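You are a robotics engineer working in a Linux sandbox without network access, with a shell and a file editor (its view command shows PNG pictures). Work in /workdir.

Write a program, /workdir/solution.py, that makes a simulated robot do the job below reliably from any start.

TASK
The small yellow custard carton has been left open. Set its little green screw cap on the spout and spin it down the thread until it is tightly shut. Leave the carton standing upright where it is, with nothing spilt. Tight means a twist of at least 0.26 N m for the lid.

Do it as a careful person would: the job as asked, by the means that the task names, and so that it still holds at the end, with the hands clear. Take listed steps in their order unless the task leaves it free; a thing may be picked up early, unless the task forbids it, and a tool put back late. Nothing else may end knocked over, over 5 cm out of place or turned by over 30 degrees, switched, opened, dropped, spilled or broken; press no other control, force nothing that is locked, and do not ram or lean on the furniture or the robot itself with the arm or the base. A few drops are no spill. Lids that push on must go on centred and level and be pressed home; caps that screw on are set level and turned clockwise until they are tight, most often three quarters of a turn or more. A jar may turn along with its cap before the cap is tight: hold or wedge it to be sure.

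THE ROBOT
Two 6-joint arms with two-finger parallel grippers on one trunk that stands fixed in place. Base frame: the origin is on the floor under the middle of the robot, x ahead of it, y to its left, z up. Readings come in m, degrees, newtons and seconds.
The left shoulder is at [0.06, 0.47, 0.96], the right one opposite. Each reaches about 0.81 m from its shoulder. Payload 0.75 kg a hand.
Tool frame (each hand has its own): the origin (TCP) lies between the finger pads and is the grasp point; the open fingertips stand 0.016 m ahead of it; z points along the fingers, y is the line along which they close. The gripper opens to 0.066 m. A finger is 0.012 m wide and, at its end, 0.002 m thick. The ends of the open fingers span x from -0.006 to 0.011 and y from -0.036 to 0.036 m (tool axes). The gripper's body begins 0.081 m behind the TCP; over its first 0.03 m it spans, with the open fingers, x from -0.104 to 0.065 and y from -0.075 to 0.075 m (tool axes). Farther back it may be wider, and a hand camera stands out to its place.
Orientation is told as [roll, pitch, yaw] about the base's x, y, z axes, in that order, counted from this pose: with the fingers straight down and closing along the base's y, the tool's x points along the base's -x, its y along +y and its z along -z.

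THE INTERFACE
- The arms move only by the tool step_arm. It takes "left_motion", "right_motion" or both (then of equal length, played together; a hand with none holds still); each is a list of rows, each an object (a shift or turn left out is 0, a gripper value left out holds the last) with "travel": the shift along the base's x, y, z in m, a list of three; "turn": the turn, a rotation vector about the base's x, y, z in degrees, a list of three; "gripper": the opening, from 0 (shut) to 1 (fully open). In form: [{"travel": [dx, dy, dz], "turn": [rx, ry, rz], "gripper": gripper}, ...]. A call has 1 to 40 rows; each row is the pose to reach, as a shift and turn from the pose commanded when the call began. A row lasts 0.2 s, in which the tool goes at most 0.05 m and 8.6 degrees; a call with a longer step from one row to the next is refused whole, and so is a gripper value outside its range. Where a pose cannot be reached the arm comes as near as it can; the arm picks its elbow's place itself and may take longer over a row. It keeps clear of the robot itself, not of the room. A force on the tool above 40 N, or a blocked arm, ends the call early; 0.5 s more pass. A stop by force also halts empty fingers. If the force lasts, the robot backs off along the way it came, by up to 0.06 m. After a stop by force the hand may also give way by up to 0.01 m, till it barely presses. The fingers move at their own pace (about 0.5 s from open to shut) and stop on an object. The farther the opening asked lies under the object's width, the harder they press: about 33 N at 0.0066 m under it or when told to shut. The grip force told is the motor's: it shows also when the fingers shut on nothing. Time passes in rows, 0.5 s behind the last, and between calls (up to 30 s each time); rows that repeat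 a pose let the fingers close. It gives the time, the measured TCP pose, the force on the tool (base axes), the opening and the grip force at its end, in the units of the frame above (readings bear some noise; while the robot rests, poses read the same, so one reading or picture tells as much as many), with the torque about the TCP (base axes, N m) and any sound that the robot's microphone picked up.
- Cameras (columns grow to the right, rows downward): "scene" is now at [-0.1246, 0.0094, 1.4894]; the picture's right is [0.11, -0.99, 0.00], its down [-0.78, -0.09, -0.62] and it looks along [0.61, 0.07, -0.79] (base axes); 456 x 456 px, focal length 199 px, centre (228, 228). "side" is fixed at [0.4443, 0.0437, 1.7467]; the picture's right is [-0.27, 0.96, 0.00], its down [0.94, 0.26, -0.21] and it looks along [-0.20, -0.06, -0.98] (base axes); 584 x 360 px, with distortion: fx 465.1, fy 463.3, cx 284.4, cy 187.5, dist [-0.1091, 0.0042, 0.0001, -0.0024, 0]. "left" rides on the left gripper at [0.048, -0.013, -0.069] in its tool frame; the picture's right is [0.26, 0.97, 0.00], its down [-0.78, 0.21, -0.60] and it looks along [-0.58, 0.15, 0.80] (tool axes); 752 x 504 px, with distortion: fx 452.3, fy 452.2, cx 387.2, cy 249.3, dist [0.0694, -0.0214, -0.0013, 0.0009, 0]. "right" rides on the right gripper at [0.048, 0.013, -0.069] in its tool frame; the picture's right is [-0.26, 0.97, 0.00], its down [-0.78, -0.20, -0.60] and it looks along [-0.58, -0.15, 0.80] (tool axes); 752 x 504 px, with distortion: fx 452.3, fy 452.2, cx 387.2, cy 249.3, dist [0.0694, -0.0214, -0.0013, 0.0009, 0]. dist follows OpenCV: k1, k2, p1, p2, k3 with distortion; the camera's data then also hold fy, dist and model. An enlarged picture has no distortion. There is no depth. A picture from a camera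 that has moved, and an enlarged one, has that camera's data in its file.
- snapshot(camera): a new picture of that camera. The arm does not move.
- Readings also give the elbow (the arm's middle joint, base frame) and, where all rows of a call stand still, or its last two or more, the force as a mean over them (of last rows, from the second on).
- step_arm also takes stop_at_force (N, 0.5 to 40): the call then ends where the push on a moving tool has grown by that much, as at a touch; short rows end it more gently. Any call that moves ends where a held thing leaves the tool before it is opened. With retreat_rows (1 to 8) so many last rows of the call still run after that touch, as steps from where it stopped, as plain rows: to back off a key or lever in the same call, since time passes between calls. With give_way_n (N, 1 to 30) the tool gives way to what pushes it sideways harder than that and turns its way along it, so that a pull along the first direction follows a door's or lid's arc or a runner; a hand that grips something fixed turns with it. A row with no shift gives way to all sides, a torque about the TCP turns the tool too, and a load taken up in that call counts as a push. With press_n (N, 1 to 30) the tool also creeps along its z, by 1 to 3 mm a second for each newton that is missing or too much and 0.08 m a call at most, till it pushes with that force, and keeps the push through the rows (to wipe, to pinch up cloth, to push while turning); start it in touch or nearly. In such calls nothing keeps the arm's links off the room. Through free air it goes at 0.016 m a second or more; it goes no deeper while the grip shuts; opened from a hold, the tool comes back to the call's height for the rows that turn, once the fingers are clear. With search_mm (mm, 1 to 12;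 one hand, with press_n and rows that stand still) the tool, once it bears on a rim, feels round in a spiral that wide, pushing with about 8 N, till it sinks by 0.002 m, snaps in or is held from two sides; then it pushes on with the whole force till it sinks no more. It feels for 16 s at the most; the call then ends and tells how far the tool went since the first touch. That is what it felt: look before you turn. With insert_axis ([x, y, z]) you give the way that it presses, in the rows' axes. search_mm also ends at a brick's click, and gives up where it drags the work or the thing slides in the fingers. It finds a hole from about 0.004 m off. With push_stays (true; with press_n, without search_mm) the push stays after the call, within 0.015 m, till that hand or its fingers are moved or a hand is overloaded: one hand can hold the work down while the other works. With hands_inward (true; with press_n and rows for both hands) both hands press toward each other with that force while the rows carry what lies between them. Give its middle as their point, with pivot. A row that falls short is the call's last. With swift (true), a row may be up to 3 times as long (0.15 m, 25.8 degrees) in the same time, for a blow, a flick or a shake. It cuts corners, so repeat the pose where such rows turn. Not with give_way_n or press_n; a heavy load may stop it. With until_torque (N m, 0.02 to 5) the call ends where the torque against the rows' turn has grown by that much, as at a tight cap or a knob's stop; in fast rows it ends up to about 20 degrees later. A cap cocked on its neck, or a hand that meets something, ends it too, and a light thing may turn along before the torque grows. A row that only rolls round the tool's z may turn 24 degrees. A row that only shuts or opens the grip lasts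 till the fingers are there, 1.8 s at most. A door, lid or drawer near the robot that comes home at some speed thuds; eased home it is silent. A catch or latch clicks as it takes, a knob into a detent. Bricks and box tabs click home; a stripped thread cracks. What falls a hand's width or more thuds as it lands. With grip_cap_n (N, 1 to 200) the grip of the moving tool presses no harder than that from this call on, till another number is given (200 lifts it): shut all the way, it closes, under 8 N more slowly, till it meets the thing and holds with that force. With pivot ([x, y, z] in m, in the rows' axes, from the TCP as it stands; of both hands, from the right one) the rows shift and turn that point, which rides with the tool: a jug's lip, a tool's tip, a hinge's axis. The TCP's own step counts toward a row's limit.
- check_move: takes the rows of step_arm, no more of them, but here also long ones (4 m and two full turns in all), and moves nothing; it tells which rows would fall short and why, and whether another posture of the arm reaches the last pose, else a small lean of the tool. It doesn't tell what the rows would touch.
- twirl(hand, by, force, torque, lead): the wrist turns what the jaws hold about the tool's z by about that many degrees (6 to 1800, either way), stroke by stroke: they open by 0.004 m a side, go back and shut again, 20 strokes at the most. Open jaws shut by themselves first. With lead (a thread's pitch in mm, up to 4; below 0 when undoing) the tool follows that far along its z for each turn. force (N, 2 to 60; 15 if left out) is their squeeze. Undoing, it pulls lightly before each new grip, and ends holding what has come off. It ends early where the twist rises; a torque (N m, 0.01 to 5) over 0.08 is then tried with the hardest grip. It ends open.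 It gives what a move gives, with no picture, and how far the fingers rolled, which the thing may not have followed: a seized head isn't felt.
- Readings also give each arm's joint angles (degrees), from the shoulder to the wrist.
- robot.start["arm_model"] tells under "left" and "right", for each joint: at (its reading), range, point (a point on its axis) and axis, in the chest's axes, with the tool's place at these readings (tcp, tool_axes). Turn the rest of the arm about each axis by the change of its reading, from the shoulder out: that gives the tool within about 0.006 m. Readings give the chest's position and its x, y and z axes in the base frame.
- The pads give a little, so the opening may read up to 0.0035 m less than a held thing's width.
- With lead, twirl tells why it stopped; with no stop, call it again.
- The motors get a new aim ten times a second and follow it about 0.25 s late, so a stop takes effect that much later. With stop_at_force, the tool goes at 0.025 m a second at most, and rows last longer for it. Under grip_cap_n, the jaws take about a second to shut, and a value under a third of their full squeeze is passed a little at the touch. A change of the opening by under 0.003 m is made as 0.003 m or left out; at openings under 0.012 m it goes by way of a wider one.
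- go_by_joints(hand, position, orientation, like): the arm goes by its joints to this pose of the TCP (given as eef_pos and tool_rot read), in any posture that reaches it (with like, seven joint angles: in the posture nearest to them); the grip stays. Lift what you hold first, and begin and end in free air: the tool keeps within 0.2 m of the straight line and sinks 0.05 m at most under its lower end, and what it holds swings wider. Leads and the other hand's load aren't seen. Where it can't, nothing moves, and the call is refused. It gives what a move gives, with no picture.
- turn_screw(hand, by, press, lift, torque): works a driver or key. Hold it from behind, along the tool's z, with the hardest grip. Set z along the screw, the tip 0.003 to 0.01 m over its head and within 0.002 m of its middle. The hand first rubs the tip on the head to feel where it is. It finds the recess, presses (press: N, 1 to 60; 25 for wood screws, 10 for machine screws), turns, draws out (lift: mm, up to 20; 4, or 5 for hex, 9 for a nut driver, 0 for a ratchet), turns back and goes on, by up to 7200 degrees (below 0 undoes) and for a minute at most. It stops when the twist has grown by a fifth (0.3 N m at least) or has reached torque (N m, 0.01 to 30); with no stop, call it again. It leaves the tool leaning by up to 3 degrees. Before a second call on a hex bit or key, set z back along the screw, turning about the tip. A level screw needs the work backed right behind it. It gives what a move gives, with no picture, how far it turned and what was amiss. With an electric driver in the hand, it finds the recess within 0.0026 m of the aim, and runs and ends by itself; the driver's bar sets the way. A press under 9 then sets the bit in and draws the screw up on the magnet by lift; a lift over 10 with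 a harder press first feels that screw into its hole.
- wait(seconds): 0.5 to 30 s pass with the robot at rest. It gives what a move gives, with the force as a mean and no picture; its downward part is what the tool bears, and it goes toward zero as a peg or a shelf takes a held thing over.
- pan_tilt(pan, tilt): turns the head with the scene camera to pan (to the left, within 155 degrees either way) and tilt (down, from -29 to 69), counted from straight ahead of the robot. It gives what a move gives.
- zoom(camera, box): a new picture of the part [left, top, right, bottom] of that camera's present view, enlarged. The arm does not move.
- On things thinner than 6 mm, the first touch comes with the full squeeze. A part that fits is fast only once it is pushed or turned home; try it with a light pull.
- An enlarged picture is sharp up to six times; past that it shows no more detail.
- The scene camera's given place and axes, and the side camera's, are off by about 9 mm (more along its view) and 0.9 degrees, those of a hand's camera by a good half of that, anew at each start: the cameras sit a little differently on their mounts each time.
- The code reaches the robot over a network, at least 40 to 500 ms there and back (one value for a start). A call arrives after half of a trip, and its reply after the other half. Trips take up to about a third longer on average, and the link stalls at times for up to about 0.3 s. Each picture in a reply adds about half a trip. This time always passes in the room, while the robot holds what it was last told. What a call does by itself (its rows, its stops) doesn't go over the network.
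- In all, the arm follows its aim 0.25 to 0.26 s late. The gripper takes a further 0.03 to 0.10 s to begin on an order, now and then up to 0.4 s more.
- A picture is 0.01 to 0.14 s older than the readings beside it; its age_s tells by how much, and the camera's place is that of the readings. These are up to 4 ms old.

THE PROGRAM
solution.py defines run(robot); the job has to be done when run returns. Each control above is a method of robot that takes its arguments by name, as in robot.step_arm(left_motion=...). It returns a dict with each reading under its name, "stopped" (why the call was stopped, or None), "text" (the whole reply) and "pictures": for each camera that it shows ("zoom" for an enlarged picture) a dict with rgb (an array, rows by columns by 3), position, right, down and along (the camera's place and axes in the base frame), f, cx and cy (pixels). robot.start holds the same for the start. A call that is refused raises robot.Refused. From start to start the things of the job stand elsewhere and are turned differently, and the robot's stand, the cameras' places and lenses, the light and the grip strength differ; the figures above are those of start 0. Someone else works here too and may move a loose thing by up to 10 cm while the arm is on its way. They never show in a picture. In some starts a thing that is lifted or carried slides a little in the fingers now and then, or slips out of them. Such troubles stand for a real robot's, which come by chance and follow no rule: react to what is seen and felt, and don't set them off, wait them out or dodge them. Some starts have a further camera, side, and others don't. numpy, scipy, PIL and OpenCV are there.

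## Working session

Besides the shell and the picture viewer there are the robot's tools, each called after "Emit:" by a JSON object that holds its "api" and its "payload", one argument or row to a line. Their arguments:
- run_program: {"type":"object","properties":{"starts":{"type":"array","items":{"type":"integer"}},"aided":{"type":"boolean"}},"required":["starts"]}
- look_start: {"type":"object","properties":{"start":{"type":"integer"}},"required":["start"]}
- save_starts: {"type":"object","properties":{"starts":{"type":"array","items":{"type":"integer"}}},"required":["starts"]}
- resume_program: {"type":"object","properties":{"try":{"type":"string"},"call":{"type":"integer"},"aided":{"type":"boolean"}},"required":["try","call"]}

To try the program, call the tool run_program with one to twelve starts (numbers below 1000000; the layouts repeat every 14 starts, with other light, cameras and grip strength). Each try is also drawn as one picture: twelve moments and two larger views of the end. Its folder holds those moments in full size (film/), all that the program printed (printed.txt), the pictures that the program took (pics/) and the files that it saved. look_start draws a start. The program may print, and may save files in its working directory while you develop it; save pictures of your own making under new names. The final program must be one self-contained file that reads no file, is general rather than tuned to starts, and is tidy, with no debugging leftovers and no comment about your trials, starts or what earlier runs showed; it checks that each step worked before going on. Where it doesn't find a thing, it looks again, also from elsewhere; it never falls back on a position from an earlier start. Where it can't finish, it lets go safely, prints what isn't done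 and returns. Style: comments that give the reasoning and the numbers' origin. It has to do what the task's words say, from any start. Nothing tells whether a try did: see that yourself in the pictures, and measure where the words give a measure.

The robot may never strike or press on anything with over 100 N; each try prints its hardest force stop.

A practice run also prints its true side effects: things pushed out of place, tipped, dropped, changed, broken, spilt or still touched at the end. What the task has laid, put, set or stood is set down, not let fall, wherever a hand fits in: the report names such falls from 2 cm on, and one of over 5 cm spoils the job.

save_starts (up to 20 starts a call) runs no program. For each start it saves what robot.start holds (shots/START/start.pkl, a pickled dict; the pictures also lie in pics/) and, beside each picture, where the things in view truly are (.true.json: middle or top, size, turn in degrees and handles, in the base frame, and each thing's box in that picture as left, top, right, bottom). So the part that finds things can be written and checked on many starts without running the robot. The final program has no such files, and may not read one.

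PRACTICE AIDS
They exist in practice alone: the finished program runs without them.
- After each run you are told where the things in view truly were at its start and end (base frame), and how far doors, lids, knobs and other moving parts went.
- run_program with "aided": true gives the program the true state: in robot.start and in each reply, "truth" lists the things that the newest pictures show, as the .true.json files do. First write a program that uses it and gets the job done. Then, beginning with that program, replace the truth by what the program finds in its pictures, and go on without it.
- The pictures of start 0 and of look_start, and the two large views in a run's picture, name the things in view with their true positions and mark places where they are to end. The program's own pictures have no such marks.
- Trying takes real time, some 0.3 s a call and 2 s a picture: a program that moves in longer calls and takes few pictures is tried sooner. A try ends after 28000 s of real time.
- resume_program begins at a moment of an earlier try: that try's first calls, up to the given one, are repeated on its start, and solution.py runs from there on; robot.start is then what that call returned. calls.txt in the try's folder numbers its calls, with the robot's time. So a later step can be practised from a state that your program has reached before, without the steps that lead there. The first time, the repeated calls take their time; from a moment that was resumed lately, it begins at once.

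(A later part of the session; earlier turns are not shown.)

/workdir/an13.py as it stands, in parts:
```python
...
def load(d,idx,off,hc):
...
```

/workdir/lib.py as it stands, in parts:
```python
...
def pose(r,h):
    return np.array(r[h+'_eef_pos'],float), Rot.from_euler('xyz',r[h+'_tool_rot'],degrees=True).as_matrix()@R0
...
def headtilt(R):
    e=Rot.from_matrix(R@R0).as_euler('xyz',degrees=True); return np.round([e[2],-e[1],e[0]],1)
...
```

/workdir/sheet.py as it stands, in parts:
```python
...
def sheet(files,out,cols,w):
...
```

```bash
cd /workdir; cat vis.py; echo ------------; cat solution.py; echo -----------; cat an17.py; cat sheet.py
```

```text
import numpy as np, cv2
from scipy.optimize import least_squares
from scipy.ndimage import map_coordinates
UP=np.array([0,0,1.])
def unit(v): return np.asarray(v,float)/np.linalg.norm(v)
def frame(n):
    a=unit(np.cross([0,1,0.01],n)); return np.array([a,np.cross(n,a),n])
DARK,GREEN,YELLOW,SHARP=range(4)
MIX=np.array([[.33,.33,.33],[1,-.5,0],[.5,-1,1]],np.float32)
def slopes(im,sig):
    return np.gradient(cv2.GaussianBlur(im,(0,0),sig),axis=(1,0))
class View:
    def __init__(s,pic):
        s.f,s.c=float(pic['f']),np.array([pic['cx'],pic['cy']],float)
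        rgb=np.asarray(pic['rgb'])
        if pic.get('dist') is not None:
            K=np.array([[s.f,0,s.c[0]],[0,pic.get('fy',s.f),s.c[1]],[0,0,1]]); N=K.copy(); N[1,1]=s.f
            m=cv2.initUndistortRectifyMap(K,np.array(pic['dist'],float),None,N,rgb.shape[1::-1],cv2.CV_32FC1)
            rgb=cv2.remap(rgb,*m,cv2.INTER_LINEAR,borderMode=cv2.BORDER_REPLICATE)
        s.rgb=rgb.astype(np.float32)
        s.o=np.array(pic['position'],float); s.A=np.array([pic['right'],pic['down'],pic['along']],float)
        s.hidden=np.zeros(rgb.shape[:2],np.uint8)
        gx,gy=slopes(s.rgb,1.2); light=cv2.blur(s.rgb.mean(2),(41,41))+15
        s.edges=[(gx@m/light,gy@m/light) for m in MIX]
        xx,yy,xy=(gx*gx).sum(2),(gy*gy).sum(2),(gx*gy).sum(2); fine=np.sqrt(xx+yy)+1e-6
        wx,wy=slopes(s.rgb,3.5); m=np.maximum(fine-1.2*np.sqrt((wx*wx+wy*wy).sum(2)),0)/np.median(fine)
        w=0.05*m*m/(m*m+1.5**2)*(1+0.02*m)/fine**2
        s.edges.append((w*(xx-yy),w*2*xy))
    def hide(s,P):
        cv2.fillConvexPoly(s.hidden,cv2.convexHull(np.clip(s.project(P),-9999,9999).astype(np.int32)),1)
    def project(s,P):
        q=(np.asarray(P)-s.o)@s.A.T
        return s.c+s.f*q[...,:2]/np.maximum(q[...,2:],1e-3)
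    def ray(s,uv): return np.r_[(np.asarray(uv)-s.c)/s.f,1]@s.A
    def depth(s,p): return (p-s.o)@s.A[2]
def response(kind,gx,gy,a,b):
    if kind==SHARP: a,b=a*a-b*b,2*a*b
    return gx*a+gy*b-(0.6 if kind==SHARP else 1)*np.abs(gx*b-gy*a)
ANG=np.linspace(0,2*np.pi,60,endpoint=False); RING=np.c_[np.cos(ANG),np.sin(ANG),0*ANG]; ROUND=np.cross(UP,RING)
CAP=np.array([(0.0,0.01354),(0.00799,0.01338),(0.00922,0.01323),(0.01021,0.01279),(0.01079,0.01216),(0.01089,0.01174)])
SP=dict(ri=0.00958,ro=0.0110,h=0.01004,rf=0.01629,t=0.00106,rb=0.01069)
def marks(X,T,kind): return np.c_[X,np.broadcast_to(T,np.shape(X)),np.full(len(X),kind)]
def hides(eye,X,r,z0,z1):
    """points X that a cylinder about the z axis hides from the eye"""
    P=X[:,None]+np.linspace(0.001,0.05,50)[:,None]*((eye-X)/np.linalg.norm(eye-X,axis=1)[:,None])[:,None]
    return ((np.hypot(P[...,0],P[...,1])<r)&(P[...,2]>z0)&(P[...,2]<z1)).any(1)
def flanks(eye,r,z0,z1,kind):
    rho=np.hypot(*eye[:2]); out=[np.zeros((0,7))]
    for s in (1,-1) if rho>2*r else ():
        a=np.arctan2(eye[1],eye[0])+s*np.arccos(r/rho)
        out.append(marks([(r*np.cos(a),r*np.sin(a),z) for z in np.linspace(z0,z1,6)],s*UP,kind))
    return np.concatenate(out)
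def spout_outline(eye,S=SP):
    ring=lambda r,z,k=SHARP:marks(r*RING+z*UP,ROUND,k)
    near=RING@unit(eye*[1,1,0]); fl=ring(S['rf'],-S['h'])
    return np.r_[ring(S['ri'],0,DARK),ring(S['ro'],0),ring(S['rb'],-S['h'])[near>0.25],fl[~hides(eye,fl[:,:3],S['ro']+.001,-S['h'],.001)],ring(S['rf'],-S['h']-S['t'])[near>0.6],flanks(eye,S['ro'],-S['h']+.001,-.001,SHARP)]
def cap_outline(eye,C=CAP,sides=True):
    out=[]
    for d,t in zip(RING,ROUND):
        X=np.outer(C[:,1],d)+np.outer(C[:,0],UP); e=eye-X[0]
        if e@d>0: out.append(np.r_[X[0],t,GREEN])
        else:
            e=eye-X; out.append(np.r_[X[np.argmin(np.arctan2(e[:,2],-e@d))],t,GREEN])
    return np.r_[out,flanks(eye,C[:2,1].mean(),0.0015,0.0085,GREEN)] if sides else np.array(out)
def finger_outline(gap):
    out=[]; s=np.linspace(0.15,0.85,10)[:,None]
    a=np.array([0.008,gap/2,0.016]); b=a-[0.01,0,0]; c=a+[0,0.00145,0]
    for side in (1,-1):
        for u,v in ((b+0.016*np.array([-0.33,0.082,-1]),b),(b,a),(c,c+0.016*np.array([0.204,0.42,-1]))):
            out.append(marks((u+s*(v-u))*[1,side,1],np.tile(-side*unit(v-u)*[1,side,1],(10,1)),DARK))
    return np.concatenate(out)
def geom(view,p,F,E):
    u=view.project(p+E[:,:3]@F); t=view.project(p+(E[:,:3]+1e-4*E[:,3:6])@F)-u
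    t/=np.linalg.norm(t,axis=1)[:,None]+1e-9
    return u,np.c_[-t[:,1],t[:,0]]
def coarse(view,outline,guess,F,reach=0.03,span=0.15,step=0.02):
    depth=view.depth(guess); px=view.f/depth*1e-3
    k=min(1,2.6/px); m=int(reach*1e3*px*k); pad=2*m+100; G={}; best=(-1,guess)
    for s in np.linspace(-span,span,2*int(span/step)+1):
        p=view.o+(guess-view.o)*np.exp(s); E=outline((view.o-p)@F.T); u,nr=geom(view,p,F,E)
        acc=np.zeros((2*m+1,2*m+1),np.float32)
        for (x,y),(a,b),kind in zip(np.round((u+.5)*k-.5).astype(int)+pad,nr.astype(np.float32),E[:,6].astype(int)):
            if kind not in G: G[kind]=[np.pad(cv2.GaussianBlur(cv2.resize(g*(1-view.hidden)/k,None,fx=k,fy=k,interpolation=cv2.INTER_AREA),(0,0),0.9),pad) for g in view.edges[kind]]
            gx,gy=(g[max(y-m,0):max(y+m+1,0),max(x-m,0):max(x+m+1,0)] for g in G[kind])
            if gx.shape==acc.shape: acc+=np.clip(response(kind,gx,gy,a,b),0,0.03)
        acc/=0.03*len(E); y,x=np.unravel_index(acc.argmax(),acc.shape)
        if acc[y,x]>best[0]: best=(acc[y,x],view.o+view.ray(view.project(p)+np.array([x-m,y-m])/k)*depth*np.exp(s))
    return best
def search(view,u,nr,kinds,w):
    t=np.arange(-w,w+.01,.5); P=(u[:,None]+t[:,None]*nr[:,None]); g=np.zeros(P.shape[:2])
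    for kind in set(kinds.astype(int)):
        m=kinds==kind; gx,gy=(map_coordinates(e,P[m].T[::-1],order=1).T for e in view.edges[kind])
        g[m]=response(kind,gx,gy,nr[m,:1],nr[m,1:])
    peak=(g[:,1:-1]>g[:,:-2])&(g[:,1:-1]>=g[:,2:])&(g[:,1:-1]>0.012)
    i=(peak*np.minimum(g[:,1:-1],0.1)*(1-0.6*np.abs(t[1:-1])/w)).argmax(1)+1; j=np.arange(len(i))
    off=t[i]+.25*(g[j,i-1]-g[j,i+1])/np.minimum(g[j,i-1]-2*g[j,i]+g[j,i+1],-1e-6)
    H,W=view.rgb.shape[:2]; seen=(u.min(1)>w+3)&(u[:,0]<W-w-3)&(u[:,1]<H-w-3)&(map_coordinates(view.hidden,u.T[::-1],order=0)==0)
    return u+off[:,None]*nr,peak.any(1)&seen,seen.sum()
def refine(view,outline,p,F,lean=5.,widths=(1.2,0.8,0.5,0.4)):
    px=view.f/view.depth(p)*1e-3; w0=np.zeros(3)
    for w in widths:
        E=outline((view.o-p)@F.T); u,nr=geom(view,p,F,E); pts,ok,N=search(view,u,nr,E[:,6],max(2,round(w*px))); E,pts,nr=E[ok],pts[ok],nr[ok]
        un=lambda x:(p+x[:3]*1e-3,cv2.Rodrigues(np.radians(x[3:]))[0].T@F)
        def f(x):
            q,G=un(x); return np.r_[((view.project(q+E[:,:3]@G)-pts)*nr).sum(1)/px,(w0+x[3:])*0.1/np.broadcast_to(lean,3)]
        s=least_squares(f,np.zeros(6),loss='cauchy',f_scale=max(w/5,0.4/px),max_nfev=20); p,F=un(s.x); w0=w0+s.x[3:]
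    res=s.fun[:-3]; good=np.abs(res)<max(0.15,0.6/px)
    return p,F,good.sum()/max(N,20),(E,pts,nr,good)
def locate(view,outline,p,n,reach=0.02,span=0.15,lean=5.):
    F=frame(n); sc,p=coarse(view,outline,p,F,reach,span); p,F,q,d=refine(view,outline,p,F,lean); view.dbg=getattr(view,'dbg',[])+[d]
    return p,F[2],q,sc
def draw(view,z=1):
    im=cv2.resize(np.clip(view.rgb[...,::-1],0,255).astype(np.uint8),None,fx=z,fy=z,interpolation=cv2.INTER_CUBIC)
    for E,pts,nr,good in view.dbg:
        for u,g in zip(pts,good): cv2.circle(im,tuple(np.round((u+.5)*z-.5).astype(int).tolist()),2,(255,255,0) if g else (0,0,255),-1)
    return im
def hide_cap(v,c,n,m=0.0008):
    F=frame(n); v.hide(np.concatenate([c+((r+m)*RING+z*UP)@F for z,r in ((0,.01354),(.0092,.0133),(.0109+m,.012))]))
def hide_fingers(v,p,R,gap,m=0.001):
    for s in (1,-1):
        P=[(x,s*(gap/2+y),z) for x,y,z in ((.008+m,-m,.016+m),(-.002-m,-m,.016+m),(.008+m,.0015+m,.016+m),(-.002-m,.0015+m,.016+m),(.0146+m,.002,-.016),(.0146+m,.015+m,-.016),(-.0126-m,.002,-.016),(-.0126-m,.015,-.016))]
        v.hide(p+np.array(P)@R.T)
def capped_outline(eye,depth,sides=True):
    S=spout_outline(eye-depth*UP); S[:,2]+=depth
    return np.r_[cap_outline(eye,sides=sides),S[~hides(eye,S[:,:3],0.0138,0,0.011)&(S[:,2]<0)]]
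def locate_capped(v,c,n,sides,reach=0.015):
    c,n,q,sc=locate(v,lambda e:cap_outline(e,sides=sides),c,n,reach,reach*8,lean=2); F=frame(n); best=None
    def fit(d,c,F,widths): 
        p,G,q,(E,_,_,good)=refine(v,lambda e:capped_outline(e,d,sides),c,F,lean=3,widths=widths); return q,d,p,G
    q,d,c,F=max((fit(d,c,F,(0.6,0.4)) for d in np.arange(-0.001,0.0086,0.0005)),key=lambda x:x[0])
    fits=[fit(d+x,c,F,(0.3,)) for x in np.linspace(-0.0004,0.0004,9)]; w=np.array([f[0] for f in fits]); w=np.maximum(w-w.max()+0.08,0); d=sum(a*f[1] for a,f in zip(w,fits))/w.sum()
    q,d,c,F=fit(d,c,F,(0.3,0.3))
    return c,F[2],d,q
BOX=np.array([0.0365,0.0235,0.061]); BOX_MID=np.array([0,0,-0.0721])
def carton_outline(eye,B=BOX,top_only=False):
    faces=[s*a for a in np.eye(3) for s in (1,-1)]; seen=lambda f:(eye-BOX_MID-f*B)@f>0; out=[]
    for f in filter(seen,faces):
        for g in faces:
            t=np.cross(f,g)
            if t.any() and not (seen(g) and t.sum()<0) and (not top_only or max(f[2],g[2])>0):
                n=int(abs(t@B)/(0.0015 if top_only else 0.003)); out.append(marks(BOX_MID+(f+g+np.linspace(-.92,.92,n)[:,None]*t)*B,t,SHARP if seen(g) else YELLOW))
    return np.concatenate(out)
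def yawed(n,yaw):
    a=unit(np.cross([-np.sin(np.radians(yaw)),np.cos(np.radians(yaw)),0],n)); return np.array([a,np.cross(n,a),n])
def yaw_of(F): return np.degrees(np.arctan2(F[0,1],F[0,0]))
------------
import sys,os,time
sys.path.insert(0,'/workdir')
from proto import *
def posture(A,p,R):
    q=A.K.ik(p,R,A.q); q=(q+np.pi)%(2*np.pi)-np.pi
    if abs(q[3])>np.pi/2: q=A.K.ik(p,R,q*[1,1,1,1,-1,1]-np.pi*np.array([0,0,0,np.sign(q[3]),0,np.sign(q[5])]))
    return q
def by_joints(A,p,R):
    q=np.degrees(posture(A,p,R)); r=A.robot.go_by_joints(hand=A.h,position=p.tolist(),orientation=Rot.from_matrix(R@R0).as_euler('xyz',degrees=True).tolist(),like=np.insert(q,2,0).tolist()); A.take(r)
    print('joints',q,np.degrees(A.q),(A.p-p)*1e3,r['stopped'])
def zoom_at(robot,v,p,size):
    u=v.project(p); robot.zoom(camera='scene',box=[int(u[0]-size/2),int(u[1]-size/2),int(u[0]-size/2)+size,int(u[1]-size/2)+size])
def run(robot):
    robot=Logged(robot)
    A=Arm(robot,'left'); B=Arm(robot,'right')
    A.go(np.array([.3,.42,1.12]),orient(-20,25),v=.04); B.go(np.array([.3,-.42,1.12]),orient(20,25),v=.04)
    r=robot.snapshot(camera='scene'); v=View(r['pictures']['scene']); c=np.array(thing(r,'lid')['centre']); k=thing(r,'custard carton'); m=np.array(k['centre'])
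    zoom_at(robot,v,c,76); zoom_at(robot,v,m,76)
    if np.linalg.norm(m-SH['left'])>np.linalg.norm(m-SH['right']): A,B=B,A
    B.calib(); A.calib()
    sp=np.r_[m[:2],1.023]; hd=radial(A.h,m); t=33 if np.linalg.norm(m-SH[A.h])<.61 else 45
    p,R=grasp_pose(sp,UP,hd,t); A.go(p+[0,0,.04]-R[:,2]*.05,R); robot.snapshot(camera=A.h); A.exact(p+[0,0,.02],R,tol=2,ztol=2); robot.snapshot(camera=A.h); A.look()
    rb=radial(B.h,m); d=(k['yaw']-rb+90)%180-90; R=orient(rb+np.clip(d,-30,30),88); g=np.r_[m[:2],.98]-R[:,2]*.016
    by_joints(B,g-R[:,2]*.2+[0,0,.08],R)
    for back in (.12,.08): B.exact(g-R[:,2]*back,R,tol=2,ztol=3); robot.snapshot(camera=B.h); B.brief('standoff')
    robot.snapshot(camera='scene'); robot.snapshot(camera=A.h)
-----------
exec(open('src/1_see.py').read())
import lib,pickle,time
np.set_printoptions(precision=1,suppress=True,linewidth=190)
L=lib.readlog('runs/014_start13'); sp=np.array([.528,.161,1.023])
for i,(name,k,r) in enumerate(L):
    for cam,pic in r['pictures'].items():
        if i and (cam=='right' and i>9 or k.get('camera')=='scene' and i==5):
            v=View(pic); t=time.time(); f=v.locate_carton(sp+[.01,.01,0],[45] if cam=='right' else range(0,180,12),0.03 if cam=='right' else 0.06)
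            print(i,cam,(f.place-sp)*1e3,f.axes[:2,2]*57.3,heading_of(f.axes[:,0]),f.quality,time.time()-t)
v=View(L[4][2]['pictures']['zoom']); f=v.locate(cap_outline,np.array([.42,-.08,.89]),UP,0.03,1); print('cap',f.place*1e3,f.quality)
sp,sn,hc,hn,off,st=pickle.load(open('state7.pkl','rb'))
for i,(name,k,r) in enumerate(lib.readlog('runs/008_start3')):
    if 'left_eef_pos' in r: p,R=lib.pose(r,'left'); gap=r['left_finger_gap']
    if name=='zoom' and i%2:
        v=View(r['pictures']['zoom'],-R@off); t=time.time(); f,d=v.locate_capped(p+R@hc,UP,0.015); t1=time.time(); v.hide_cap(f.place,f.axes[:,2]); y=v.carton_yaw(f.place+d*f.axes[:,2],f.axes[:,2])
        print(i,gap,f.place*1e3,f.axes[:2,2]*57.3,'%.2f %.2f'%(d*1e3,f.quality),'yaw err %.1f'%wrap(y-lib.thing(r,'custard carton')['yaw'],180),'%.1f %.1f'%(t1-t,time.time()-t1))
for s in range(20):
    st=pickle.load(open(f'shots/{s}/start.pkl','rb')); v=View(st['pictures']['scene'])
    print(s,[(np.round(v.at_height(u,.97)[:2],2).tolist(),int(a)) for u,a in v.patches(YELLOW)[:3]],[(np.round(v.at_height(u,.895)[:2],2).tolist(),int(a)) for u,a in v.patches(GREEN) if v.at_height(u,.89)[0]<.75])
import sys,cv2,numpy as np
def sheet(files,out,cols,w):
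    ims=[]
    for f in files:
        im=cv2.imread(f) if isinstance(f,str) else f
        h=int(im.shape[0]*w/im.shape[1]); im=cv2.resize(im,(w,h),interpolation=cv2.INTER_AREA if w<im.shape[1] else cv2.INTER_CUBIC)
        if isinstance(f,str): cv2.putText(im,'/'.join(f.split('/')[-3:]).replace('pics/','').replace('.png','')[-26:],(3,14),0,0.45,(0,255,255),1)
        ims.append(im)
    H=max(i.shape[0] for i in ims)
    ims=[np.pad(i,((0,H-i.shape[0]),(0,0),(0,0))) for i in ims]
    while len(ims)%cols: ims.append(ims[0]*0)
    cv2.imwrite(out,np.vstack([np.hstack(ims[i:i+cols]) for i in range(0,len(ims),cols)]))
if __name__=='__main__':
    sheet(sys.argv[4:],sys.argv[1],int(sys.argv[2]),int(sys.argv[3]))
```

```bash
cd /workdir; for d in runs/0*; do echo $d $(ls $d | tr '\n' ' '); done; cat runs/014_start13/printed.txt | cut -c1-250 | head -40; python3 - <<'E'
import pickle
s=pickle.load(open('shots/0/start.pkl','rb'))
print(s.keys())
print(s['arm_model'])
print({k:(v if k!='rgb' else v.shape) for k,v in s['pictures']['scene'].items()})
print(s['text'][:3000])
E
```

```text
runs/002_start0 a.pkl b.pkl bz.pkl calls.txt film film.png pics printed.txt solution.py sz.pkl
runs/003_start0 calls.txt film film.png log.pkl pics printed.txt solution.py
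runs/003_start4 calls.txt film film.png log.pkl pics printed.txt solution.py
runs/004_start3 calls.txt film film.png log.pkl pics printed.txt solution.py
runs/005_start3 calls.txt film film.png log.pkl pics printed.txt solution.py
runs/006_start3 calls.txt film film.png log.pkl pics printed.txt solution.py
runs/007_start3 calls.txt film film.png log.pkl pics printed.txt solution.py
runs/008_start3 calls.txt film film.png log.pkl pics printed.txt solution.py
runs/009_start7 calls.txt film film.png log.pkl pics printed.txt solution.py
runs/010_start7 calls.txt film film.png log.pkl pics printed.txt solution.py
runs/011_start7 calls.txt film film.png log.pkl pics printed.txt solution.py
runs/012_start7 calls.txt film film.png log.pkl pics printed.txt solution.py
runs/013_start7 calls.txt film film.png log.pkl pics printed.txt solution.py
runs/014_start1 calls.txt film film.png log.pkl pics printed.txt solution.py
runs/014_start10 calls.txt film film.png log.pkl pics printed.txt solution.py
runs/014_start13 calls.txt film film.png log.pkl pics printed.txt solution.py
calib [ 2.  -3.5 -6.3] 0.99438405 0.9833333333333333
calib [-1.2 -0.8  1.4] 0.99999934 1.0
   err [-1.3 -0.7 -2.1][-0.2 -0.7  0.5] [ 0.1  0.  -0.3]
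joints [ 67.6  15.7 106.1  46.8 -39.5 -38.3] [ 67.5  15.8 107.   47.  -38.9 -38.2] [ -0.3  -2.4 -10.2] None
   err [-0.8 -1.6 -4.3][0.6 2.6 2.8][-1.   0.6 -0.4] [0.2 0.  0.4]
standoff [422.9  74.2 984.3] [34.1 88.1  6.3] [-0.   0.5  2.4 -0.1 -0.4] -0.06 0.0661 lid [ 410 -100  895] yaw 90 tilt 0 cus [528 161 956] yaw 40 tilt 0 
   err [-0.  -0.6 -2.4] [ 0.2  0.4 -0. ]
standoff [454.5  98.7 981. ] [28.3 87.8 11.7] [-0.5  1.9 -2.4  0.   0.4] 0.02 0.0661 lid [ 410 -100  895] yaw 90 tilt 0 cus [528 161 956] yaw 40 tilt 0 
dict_keys(['stopped', 'text', 'clock', 'left_eef_pos', 'left_tool_rot', 'left_wrist_force', 'left_wrist_torque', 'left_finger_gap', 'left_gripper_force', 'left_joint angles', 'left_elbow', 'right_eef_pos', 'right_tool_rot', 'right_wrist_force', 'right_wrist_torque', 'right_finger_gap', 'right_gripper_force', 'right_joint angles', 'right_elbow', 'chest position', 'chest axes', 'head pan, tilt', 'pictures', 'arm_model'])
{'left': {'at': [59.72, 12.29, 0.0, 60.43, 0.04, 107.85, 59.61], 'range': [[-175.0, 175.0], [-104.0, 70.0], [0.0, 0.0], [2.0, 178.0], [-175.0, 175.0], [-105.0, 126.0], [-175.0, 175.0]], 'point': [[0.06, 0.47, -0.048], [0.06, 0.47, 0.0], [0.06, 0.47, 0.0], [0.1215, 0.3646, 0.2804], [0.2178, 0.1997, 0.3398], [0.266, 0.1172, 0.3695], [0.2654, 0.1181, 0.2648]], 'axis': [[0.0, 0.0, -1.0], [0.8636, 0.5042, 0.0], [0.0, 0.0, 0.0], [0.8636, 0.5042, 0.0], [-0.4815, 0.8246, -0.2969], [0.8637, 0.504, -0.0007], [0.0056, -0.0083, 1.0]], 'slides': [False, False, False, False, False, False, False], 'tcp': [0.2649, 0.1189, 0.1698], 'tool_axes': [[-1.0, 0.0014, 0.0049], [0.0014, 1.0, 0.0083], [-0.0048, 0.0083, -1.0]]}, 'right': {'at': [60.39, 20.53, 0.0, 48.3, 0.04, 111.91, 60.34], 'range': [[-175.0, 175.0], [-104.0, 70.0], [0.0, 0.0], [2.0, 178.0], [-175.0, 175.0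], [-105.0, 126.0], [-175.0, 175.0]], 'point': [[0.06, -0.47, -0.0481], [0.06, -0.47, 0.0], [0.06, -0.47, 0.0], [0.1395, -0.3301, 0.2601], [0.2317, -0.1679, 0.3323], [0.2777, -0.0868, 0.3684], [0.277, -0.088, 0.2637]], 'axis': [[0.0, 0.0, 1.0], [-0.8694, 0.4941, 0.0], [0.0, 0.0, 0.0], [-0.8694, 0.4941, 0.0], [0.4607, 0.8108, 0.3611], [-0.8696, 0.4938, 0.0007], [-0.007, -0.0109, -0.9999]], 'slides': [False, False, False, False, False, False, False], 'tcp': [0.2764, -0.089, 0.1687], 'tool_axes': [[-1.0, -0.0004, 0.0062], [-0.0005, 0.9999, -0.0109], [-0.0062, -0.0109, -0.9999]]}}
{'position': array([-0.1246,  0.0094,  1.4894]), 'right': array([ 0.1132, -0.9936,  0.    ]), 'down': array([-0.7829, -0.0892, -0.6157]), 'along': array([ 0.6117,  0.0697, -0.788 ]), 'f': 199.0, 'cx': 228.0, 'cy': 228.0, 'age_s': 0.041, 'rgb': (456, 456, 3)}
clock: 0.0
left_eef_pos: [0.2649, 0.119, 1.1297]
left_tool_rot: [0.5, 0.3, -0.1]
left_wrist_force: [0.2, -0.8, 0.6]
left_wrist_torque: [0.04, -0.03, -0.01]
left_finger_gap: 0.0659
left_gripper_force: 0.0
left_joint angles: [59.7, 12.3, 0.0, 60.4, 0.0, 107.8, 59.6]
left_elbow: [0.1219, 0.3651, 1.2399]
right_eef_pos: [0.2764, -0.089, 1.1285]
right_tool_rot: [-0.6, 0.4, 0.0]
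right_wrist_force: [0.4, -0.2, -0.3]
right_wrist_torque: [0.01, -0.02, 0.0]
right_finger_gap: 0.0659
right_gripper_force: 0.1
right_joint angles: [60.4, 20.5, 0.0, 48.3, 0.0, 111.9, 60.3]
right_elbow: [0.14, -0.33, 1.2201]
chest position: [-0.0001, 0.0, 0.9599]
chest axes: [[1.0, 0.0, 0.0], [0.0, 1.0, 0.0], [0.0, 0.0, 1.0]]
head pan, tilt: [6.5, 52.0]
```

View /workdir/runs/014_start13/film.png

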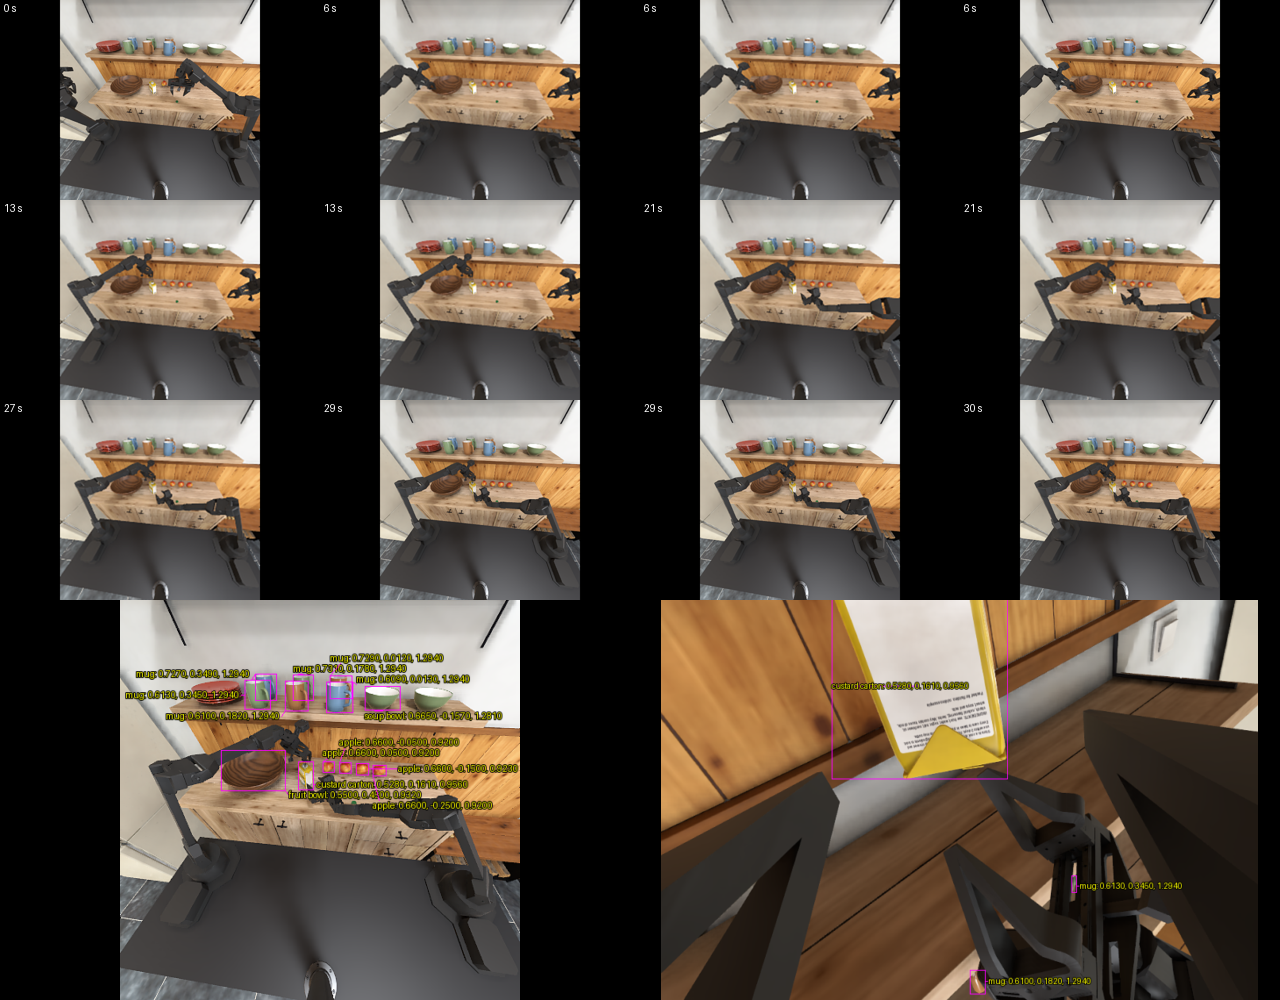

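```bash
cd /workdir; cat runs/013_start7/solution.py; cut -c1-200 runs/013_start7/printed.txt | head -60; ls runs/014_start13/pics
```

```text
import sys,os,time
sys.path.insert(0,'/workdir')
from proto import *
def run(robot):
    robot=Logged(robot)
    _,_,_,off,st=pickle.load(open('/workdir/state10.pkl','rb'))
    A=Arm(robot,'left',st); A.off=off; n=unit([0.002,-0.05,1]); c=np.array([.392,.2,1.0145]); head=60
    A.go(A.p+[0,0,0.02]); A.go(*grasp_pose(c+n*0.02,n,-30,0)); p,R=grasp_pose(c+n*0.012,n,head,0); A.go(p,R)
    for back in (0.005,0.0,0):
        c2,n2,d=capped(A,c,n)
        if n2@n>0.998: c,n=c2,n2
        p,R=grasp_pose(c,n,head,0); A.exact(p+n*back+R[:,0]*0.0035,R,tol=0.6,ztol=1)
    A.grip(0); A.brief('shut')
    assert 0.024<A.gap<0.028
    p,R=A.p,A.R; a=0; z=R[:,2]
    for N,steps in ((5,[10]*3+[5]*5),(12,[5]*5),(20,[5]*5),(28,[5]*6)):
        for s in steps:
            a+=s; A.go(p,turn(a*z)@R,force=-n*N,hold=4,a=3); l,k=thing(A.r,'lid'),thing(A.r,'custard carton')
            print(N,a,A.p*1e3,headtilt(A.R),'F',np.array(A.r['left_wrist_force']),'%.2f'%A.tau[5],'rel',l['yaw']-k['yaw'],'carton',k['yaw'],k['tilt'],A.r['stopped'] or '')
    A.free=False; A.grip(0.65); A.free=True; A.brief('open'); capped(A,c,n); A.go(A.p+[0,0,.04])
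    capped [ 392.1  201.  1013.8] [-0.1 -3.3] depth 6.19 q 0.71 in tool [ 2.5 -1.3 31.5] [-0.4  0.8]
   err [0.6 1.1 1.3][-0.5 -0.1  1. ] [-0.1 -0.1  0.1]
    capped [ 392.5  200.7 1014. ] [ 0.1 -3.1] depth 6.88 q 0.73 in tool [-0.2 -0.8 23.8] [-0.3 -0.2]
   err [ 0.2 -0.9 -1.7][-0.6  0.7  2.3][0.2 0.6 0.7][ 1.  -0.3  0.3][-0.1 -0.1 -0.3] [ 0.1 -0.1  0. ]
    capped [ 392.2  200.3 1014. ] [ 0.2 -3.6] depth 6.56 q 0.73 in tool [ 0.4 -0.  17.6] [ 0.2 -0.3]
   err [-0.3 -0.5 -1.4][-0.7 -0.3  0.1][-0.3 -0.6 -0.2][ 0.1 -0.4 -0.4] [-0. -0.  0.]
shut [ 392.4  198.7 1031.5] [59.9  3.   1.9] [-0.1  0.1 -0.2 -0.1  0.2] 0.01 0.0262 lid [ 388  192 1022] yaw -135 tilt 0 cus [388 192 957] yaw -29 tilt 0 
5 10 [ 392.4  198.8 1031.4] [50.4  2.4  2.3] F [ 2.  -2.1 10.8] -0.04 rel -116.0 carton -29.0 0 
5 20 [ 393.6  199.  1031.7] [39.9  2.   3.1] F [-11.1   9.8  -0.6] -0.06 rel -120.0 carton -35.0 1 
5 30 [ 394.   199.5 1031.1] [29.8  1.4  2.9] F [ 16.3 -13.2   4.3] -0.05 rel -125.0 carton -40.0 0 
5 35 [ 393.7  199.7 1031.4] [25.4  1.2  3.2] F [-1.2  3.2  6.2] -0.07 rel -129.0 carton -41.0 0 
5 40 [ 392.9  199.2 1031.5] [20.   1.   3.2] F [ 15.8 -11.4   8.5] -0.08 rel -135.0 carton -40.0 1 
5 45 [ 393.2  198.3 1031.3] [15.2  0.7  3.3] F [-8.3 10.1  6.6] -0.07 rel -139.0 carton -41.0 1 
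5 50 [ 392.6  197.9 1031.3] [9.8 0.2 3.2] F [ 16.1 -11.5   6.6] -0.03 rel 219.0 carton -44.0 1 
5 55 [ 390.8  197.2 1031.5] [ 5.2 -0.1  3.4] F [ 13.3 -10.8   4.7] -0.04 rel 220.0 carton -49.0 2 
12 60 [ 393.2  199.  1031. ] [ 0.4 -0.3  3.3] F [-3.4  3.7 18.3] -0.16 rel 216.0 carton -50.0 0 
12 65 [ 392.1  198.1 1030.6] [-4.9 -0.7  3.3] F [ 6.9 -5.9  5.1] -0.07 rel 213.0 carton -52.0 0 
12 70 [ 391.4  197.2 1030.8] [-9.8 -1.1  2.9] F [ 3.2 -3.9  7.4] -0.20 rel 214.0 carton -57.0 0 
12 75 [ 390.8  197.5 1030.9] [-15.1  -1.6   2.9] F [-4.6  3.1 15.1] -0.22 rel 212.0 carton -60.0 0 
12 80 [ 391.9  198.7 1030.8] [-20.7  -1.8   2.9] F [-0.2 -2.3  4.2] -0.10 rel 212.0 carton -65.0 0 
20 85 [ 391.6  198.9 1030.6] [-24.5  -1.6   2.8] F [ 10.5 -10.3  24.9] -0.28 rel 210.0 carton -66.0 0 
20 90 [ 391.6  198.8 1030.3] [-29.6  -2.2   2.7] F [-10.6   7.6  20.2] -0.28 rel 208.0 carton -67.0 0 
20 95 [ 392.7  199.3 1030.2] [-35.1  -2.5   2.5] F [-10.4   9.3  10.9] -0.20 rel 208.0 carton -72.0 0 
20 100 [ 393.3  199.4 1030. ] [-39.8  -2.7   2.4] F [ 3.4 -2.  13. ] -0.25 rel 208.0 carton -76.0 0 
20 105 [ 392.5  199.6 1030. ] [-45.4  -2.6   1.9] F [ 10.6 -10.9  21.6] -0.22 rel 208.0 carton -82.0 0 
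28 110 [ 392.   199.8 1027.6] [-50.6  -3.6   1.5] F [-10.8   8.8  24.5] -0.07 rel 208.0 carton -82.0 0 
28 115 [ 392.6  199.6 1027.2] [-54.9  -3.6   1.2] F [-11.4  10.4   9.3] -0.14 rel 208.0 carton -86.0 0 
28 120 [ 393.   199.4 1027.1] [-59.3  -3.6   1. ] F [-1.7  2.8 17.3] -0.31 rel 208.0 carton -90.0 0 
28 125 [ 392.9  199.4 1027. ] [-64.6  -3.5   0.6] F [ 5.3 -3.3 19.6] -0.28 rel 207.0 carton -94.0 0 
28 130 [ 392.4  199.9 1027.3] [-70.2  -3.8   0.1] F [-2.8  1.9 14.7] -0.25 rel 208.0 carton -100.0 0 
28 135 [ 393.2  200.2 1027.4] [-75.   -3.8  -0.1] F [-3.9  4.3 17.3] -0.27 rel 208.0 carton -104.0 0 
open [ 394.2  197.5 1030. ] [-75.9  -2.9  -0.1] [-0.  -3.4 -2.7  0.1  0.3] -0.07 0.0427 lid [ 389  195 1021] yaw 104 tilt 0 cus [389 195 956] yaw -104 tilt 0 
    capped [ 392.8  200.2 1013.5] [ 1.2 -3.3] depth 7.01 q 0.75 in tool [ 2.1 -0.6 16.6] [-0.6  0.3]
000_left.json
000_left.png
000_right.json
000_right.png
000_scene.json
000_scene.png
000_side.json
000_side.png
004_scene.json
004_scene.png
005_zoom.json
005_zoom.png
006_zoom.json
006_zoom.png
007_right.json
007_right.png
008_left.json
008_left.png
011_left.json
011_left.png
014_left.json
014_left.png
015_zoom.json
015_zoom.png
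021_right.json
021_right.png
024_right.json
024_right.png
025_scene.json
025_scene.png
026_left.json
026_left.png
```

```bash
cd /workdir; python3 - <<'E'
import pickle,lib,numpy as np,cv2
for s in range(20):
    st=pickle.load(open(f'shots/{s}/start.pkl','rb'))
    print(s,[(np.round(lib.pose(st,h)[0],2).tolist(),np.round(lib.headtilt(lib.pose(st,h)[1])).astype(int).tolist(),st[h+'_finger_gap']) for h in('left','right')],st['head pan, tilt'],'side' in st['pictures'])
a=cv2.imread('runs/014_start13/pics/026_left.png'); b=cv2.imread('runs/014_start13/pics/024_right.png'); c=cv2.imread('runs/014_start13/pics/025_scene.png')[130:290,120:360]; d=cv2.imread('shots/0/pics/000_side.png')
import sheet
sheet.sheet([c,d],'v/a.png',2,700)
E
```

```text
0 [([0.26, 0.12, 1.13], [0, 0, 0], 0.0659), ([0.28, -0.09, 1.13], [0, 0, -1], 0.0659)] [6.5, 52.0] True
1 [([0.28, 0.08, 1.13], [0, 0, 1], 0.0659), ([0.26, -0.13, 1.13], [0, 0, -1], 0.0659)] [-8.7, 38.8] True
2 [([0.23, 0.67, 1.12], [0, -1, -1], 0.066), ([0.28, -0.06, 1.13], [0, 0, -1], 0.066)] [14.7, 44.5] True
3 [([0.3, 0.19, 1.13], [0, 0, 0], 0.066), ([0.28, -0.07, 1.13], [0, 0, -1], 0.066)] [-3.1, 48.6] True
4 [([0.26, 0.13, 1.13], [0, 0, 0], 0.0659), ([0.27, -0.11, 1.13], [0, 0, 0], 0.0659)] [-10.3, 48.1] True
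5 [([0.29, 0.2, 1.15], [0, 0, 1], 0.0659), ([0.3, -0.47, 1.16], [0, 0, 0], 0.0659)] [10.9, 49.8] True
6 [([0.24, 0.67, 1.12], [0, -1, -1], 0.066), ([0.28, -0.07, 1.13], [0, 0, -1], 0.066)] [-3.5, 32.8] True
7 [([0.35, 0.31, 1.13], [0, 0, 0], 0.0659), ([0.3, -0.47, 1.16], [0, 0, 0], 0.0659)] [-3.6, 44.5] True
8 [([0.29, 0.2, 1.13], [0, 0, 1], 0.0661), ([0.28, -0.07, 1.13], [0, 0, -1], 0.0661)] [17.9, 44.2] True
9 [([0.33, 0.26, 1.13], [0, 0, 0], 0.066), ([0.28, -0.08, 1.13], [0, 0, -1], 0.066)] [15.2, 50.1] True
10 [([0.31, 0.17, 1.13], [0, 0, 0], 0.066), ([0.29, -0.05, 1.13], [0, 0, 0], 0.066)] [18.6, 45.9] True
11 [([0.31, 0.28, 1.18], [0, 0, 0], 0.066), ([0.28, -0.06, 1.13], [0, 0, -1], 0.066)] [5.7, 48.1] True
12 [([0.31, 0.18, 1.13], [0, 0, 0], 0.066), ([0.27, -0.1, 1.13], [0, 0, -1], 0.066)] [1.1, 38.3] True
13 [([0.23, 0.68, 1.12], [0, -1, -1], 0.0661), ([0.28, -0.08, 1.13], [0, 0, -1], 0.0661)] [7.1, 47.6] True
14 [([0.26, 0.13, 1.13], [0, 0, 0], 0.066), ([0.27, -0.11, 1.13], [0, 0, -1], 0.066)] [9.1, 43.5] True
15 [([0.27, 0.11, 1.13], [0, 0, 1], 0.066), ([0.3, -0.19, 1.13], [0, 0, 0], 0.066)] [9.5, 46.6] True
16 [([0.29, 0.2, 1.13], [0, 0, 0], 0.066), ([0.27, -0.1, 1.13], [0, 0, 0], 0.066)] [1.3, 56.6] True
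17 [([0.31, 0.17, 1.13], [0, 0, 1], 0.0659), ([0.27, -0.1, 1.13], [0, 0, -1], 0.0659)] [10.2, 36.0] True
18 [([0.24, 0.67, 1.12], [0, -1, -1], 0.066), ([0.27, -0.11, 1.13], [0, 0, 0], 0.066)] [-8.7, 47.0] True
19 [([0.32, 0.26, 1.13], [0, 0, 0], 0.0661), ([0.3, -0.47, 1.16], [0, 0, 0], 0.0661)] [11.6, 45.1] True
```

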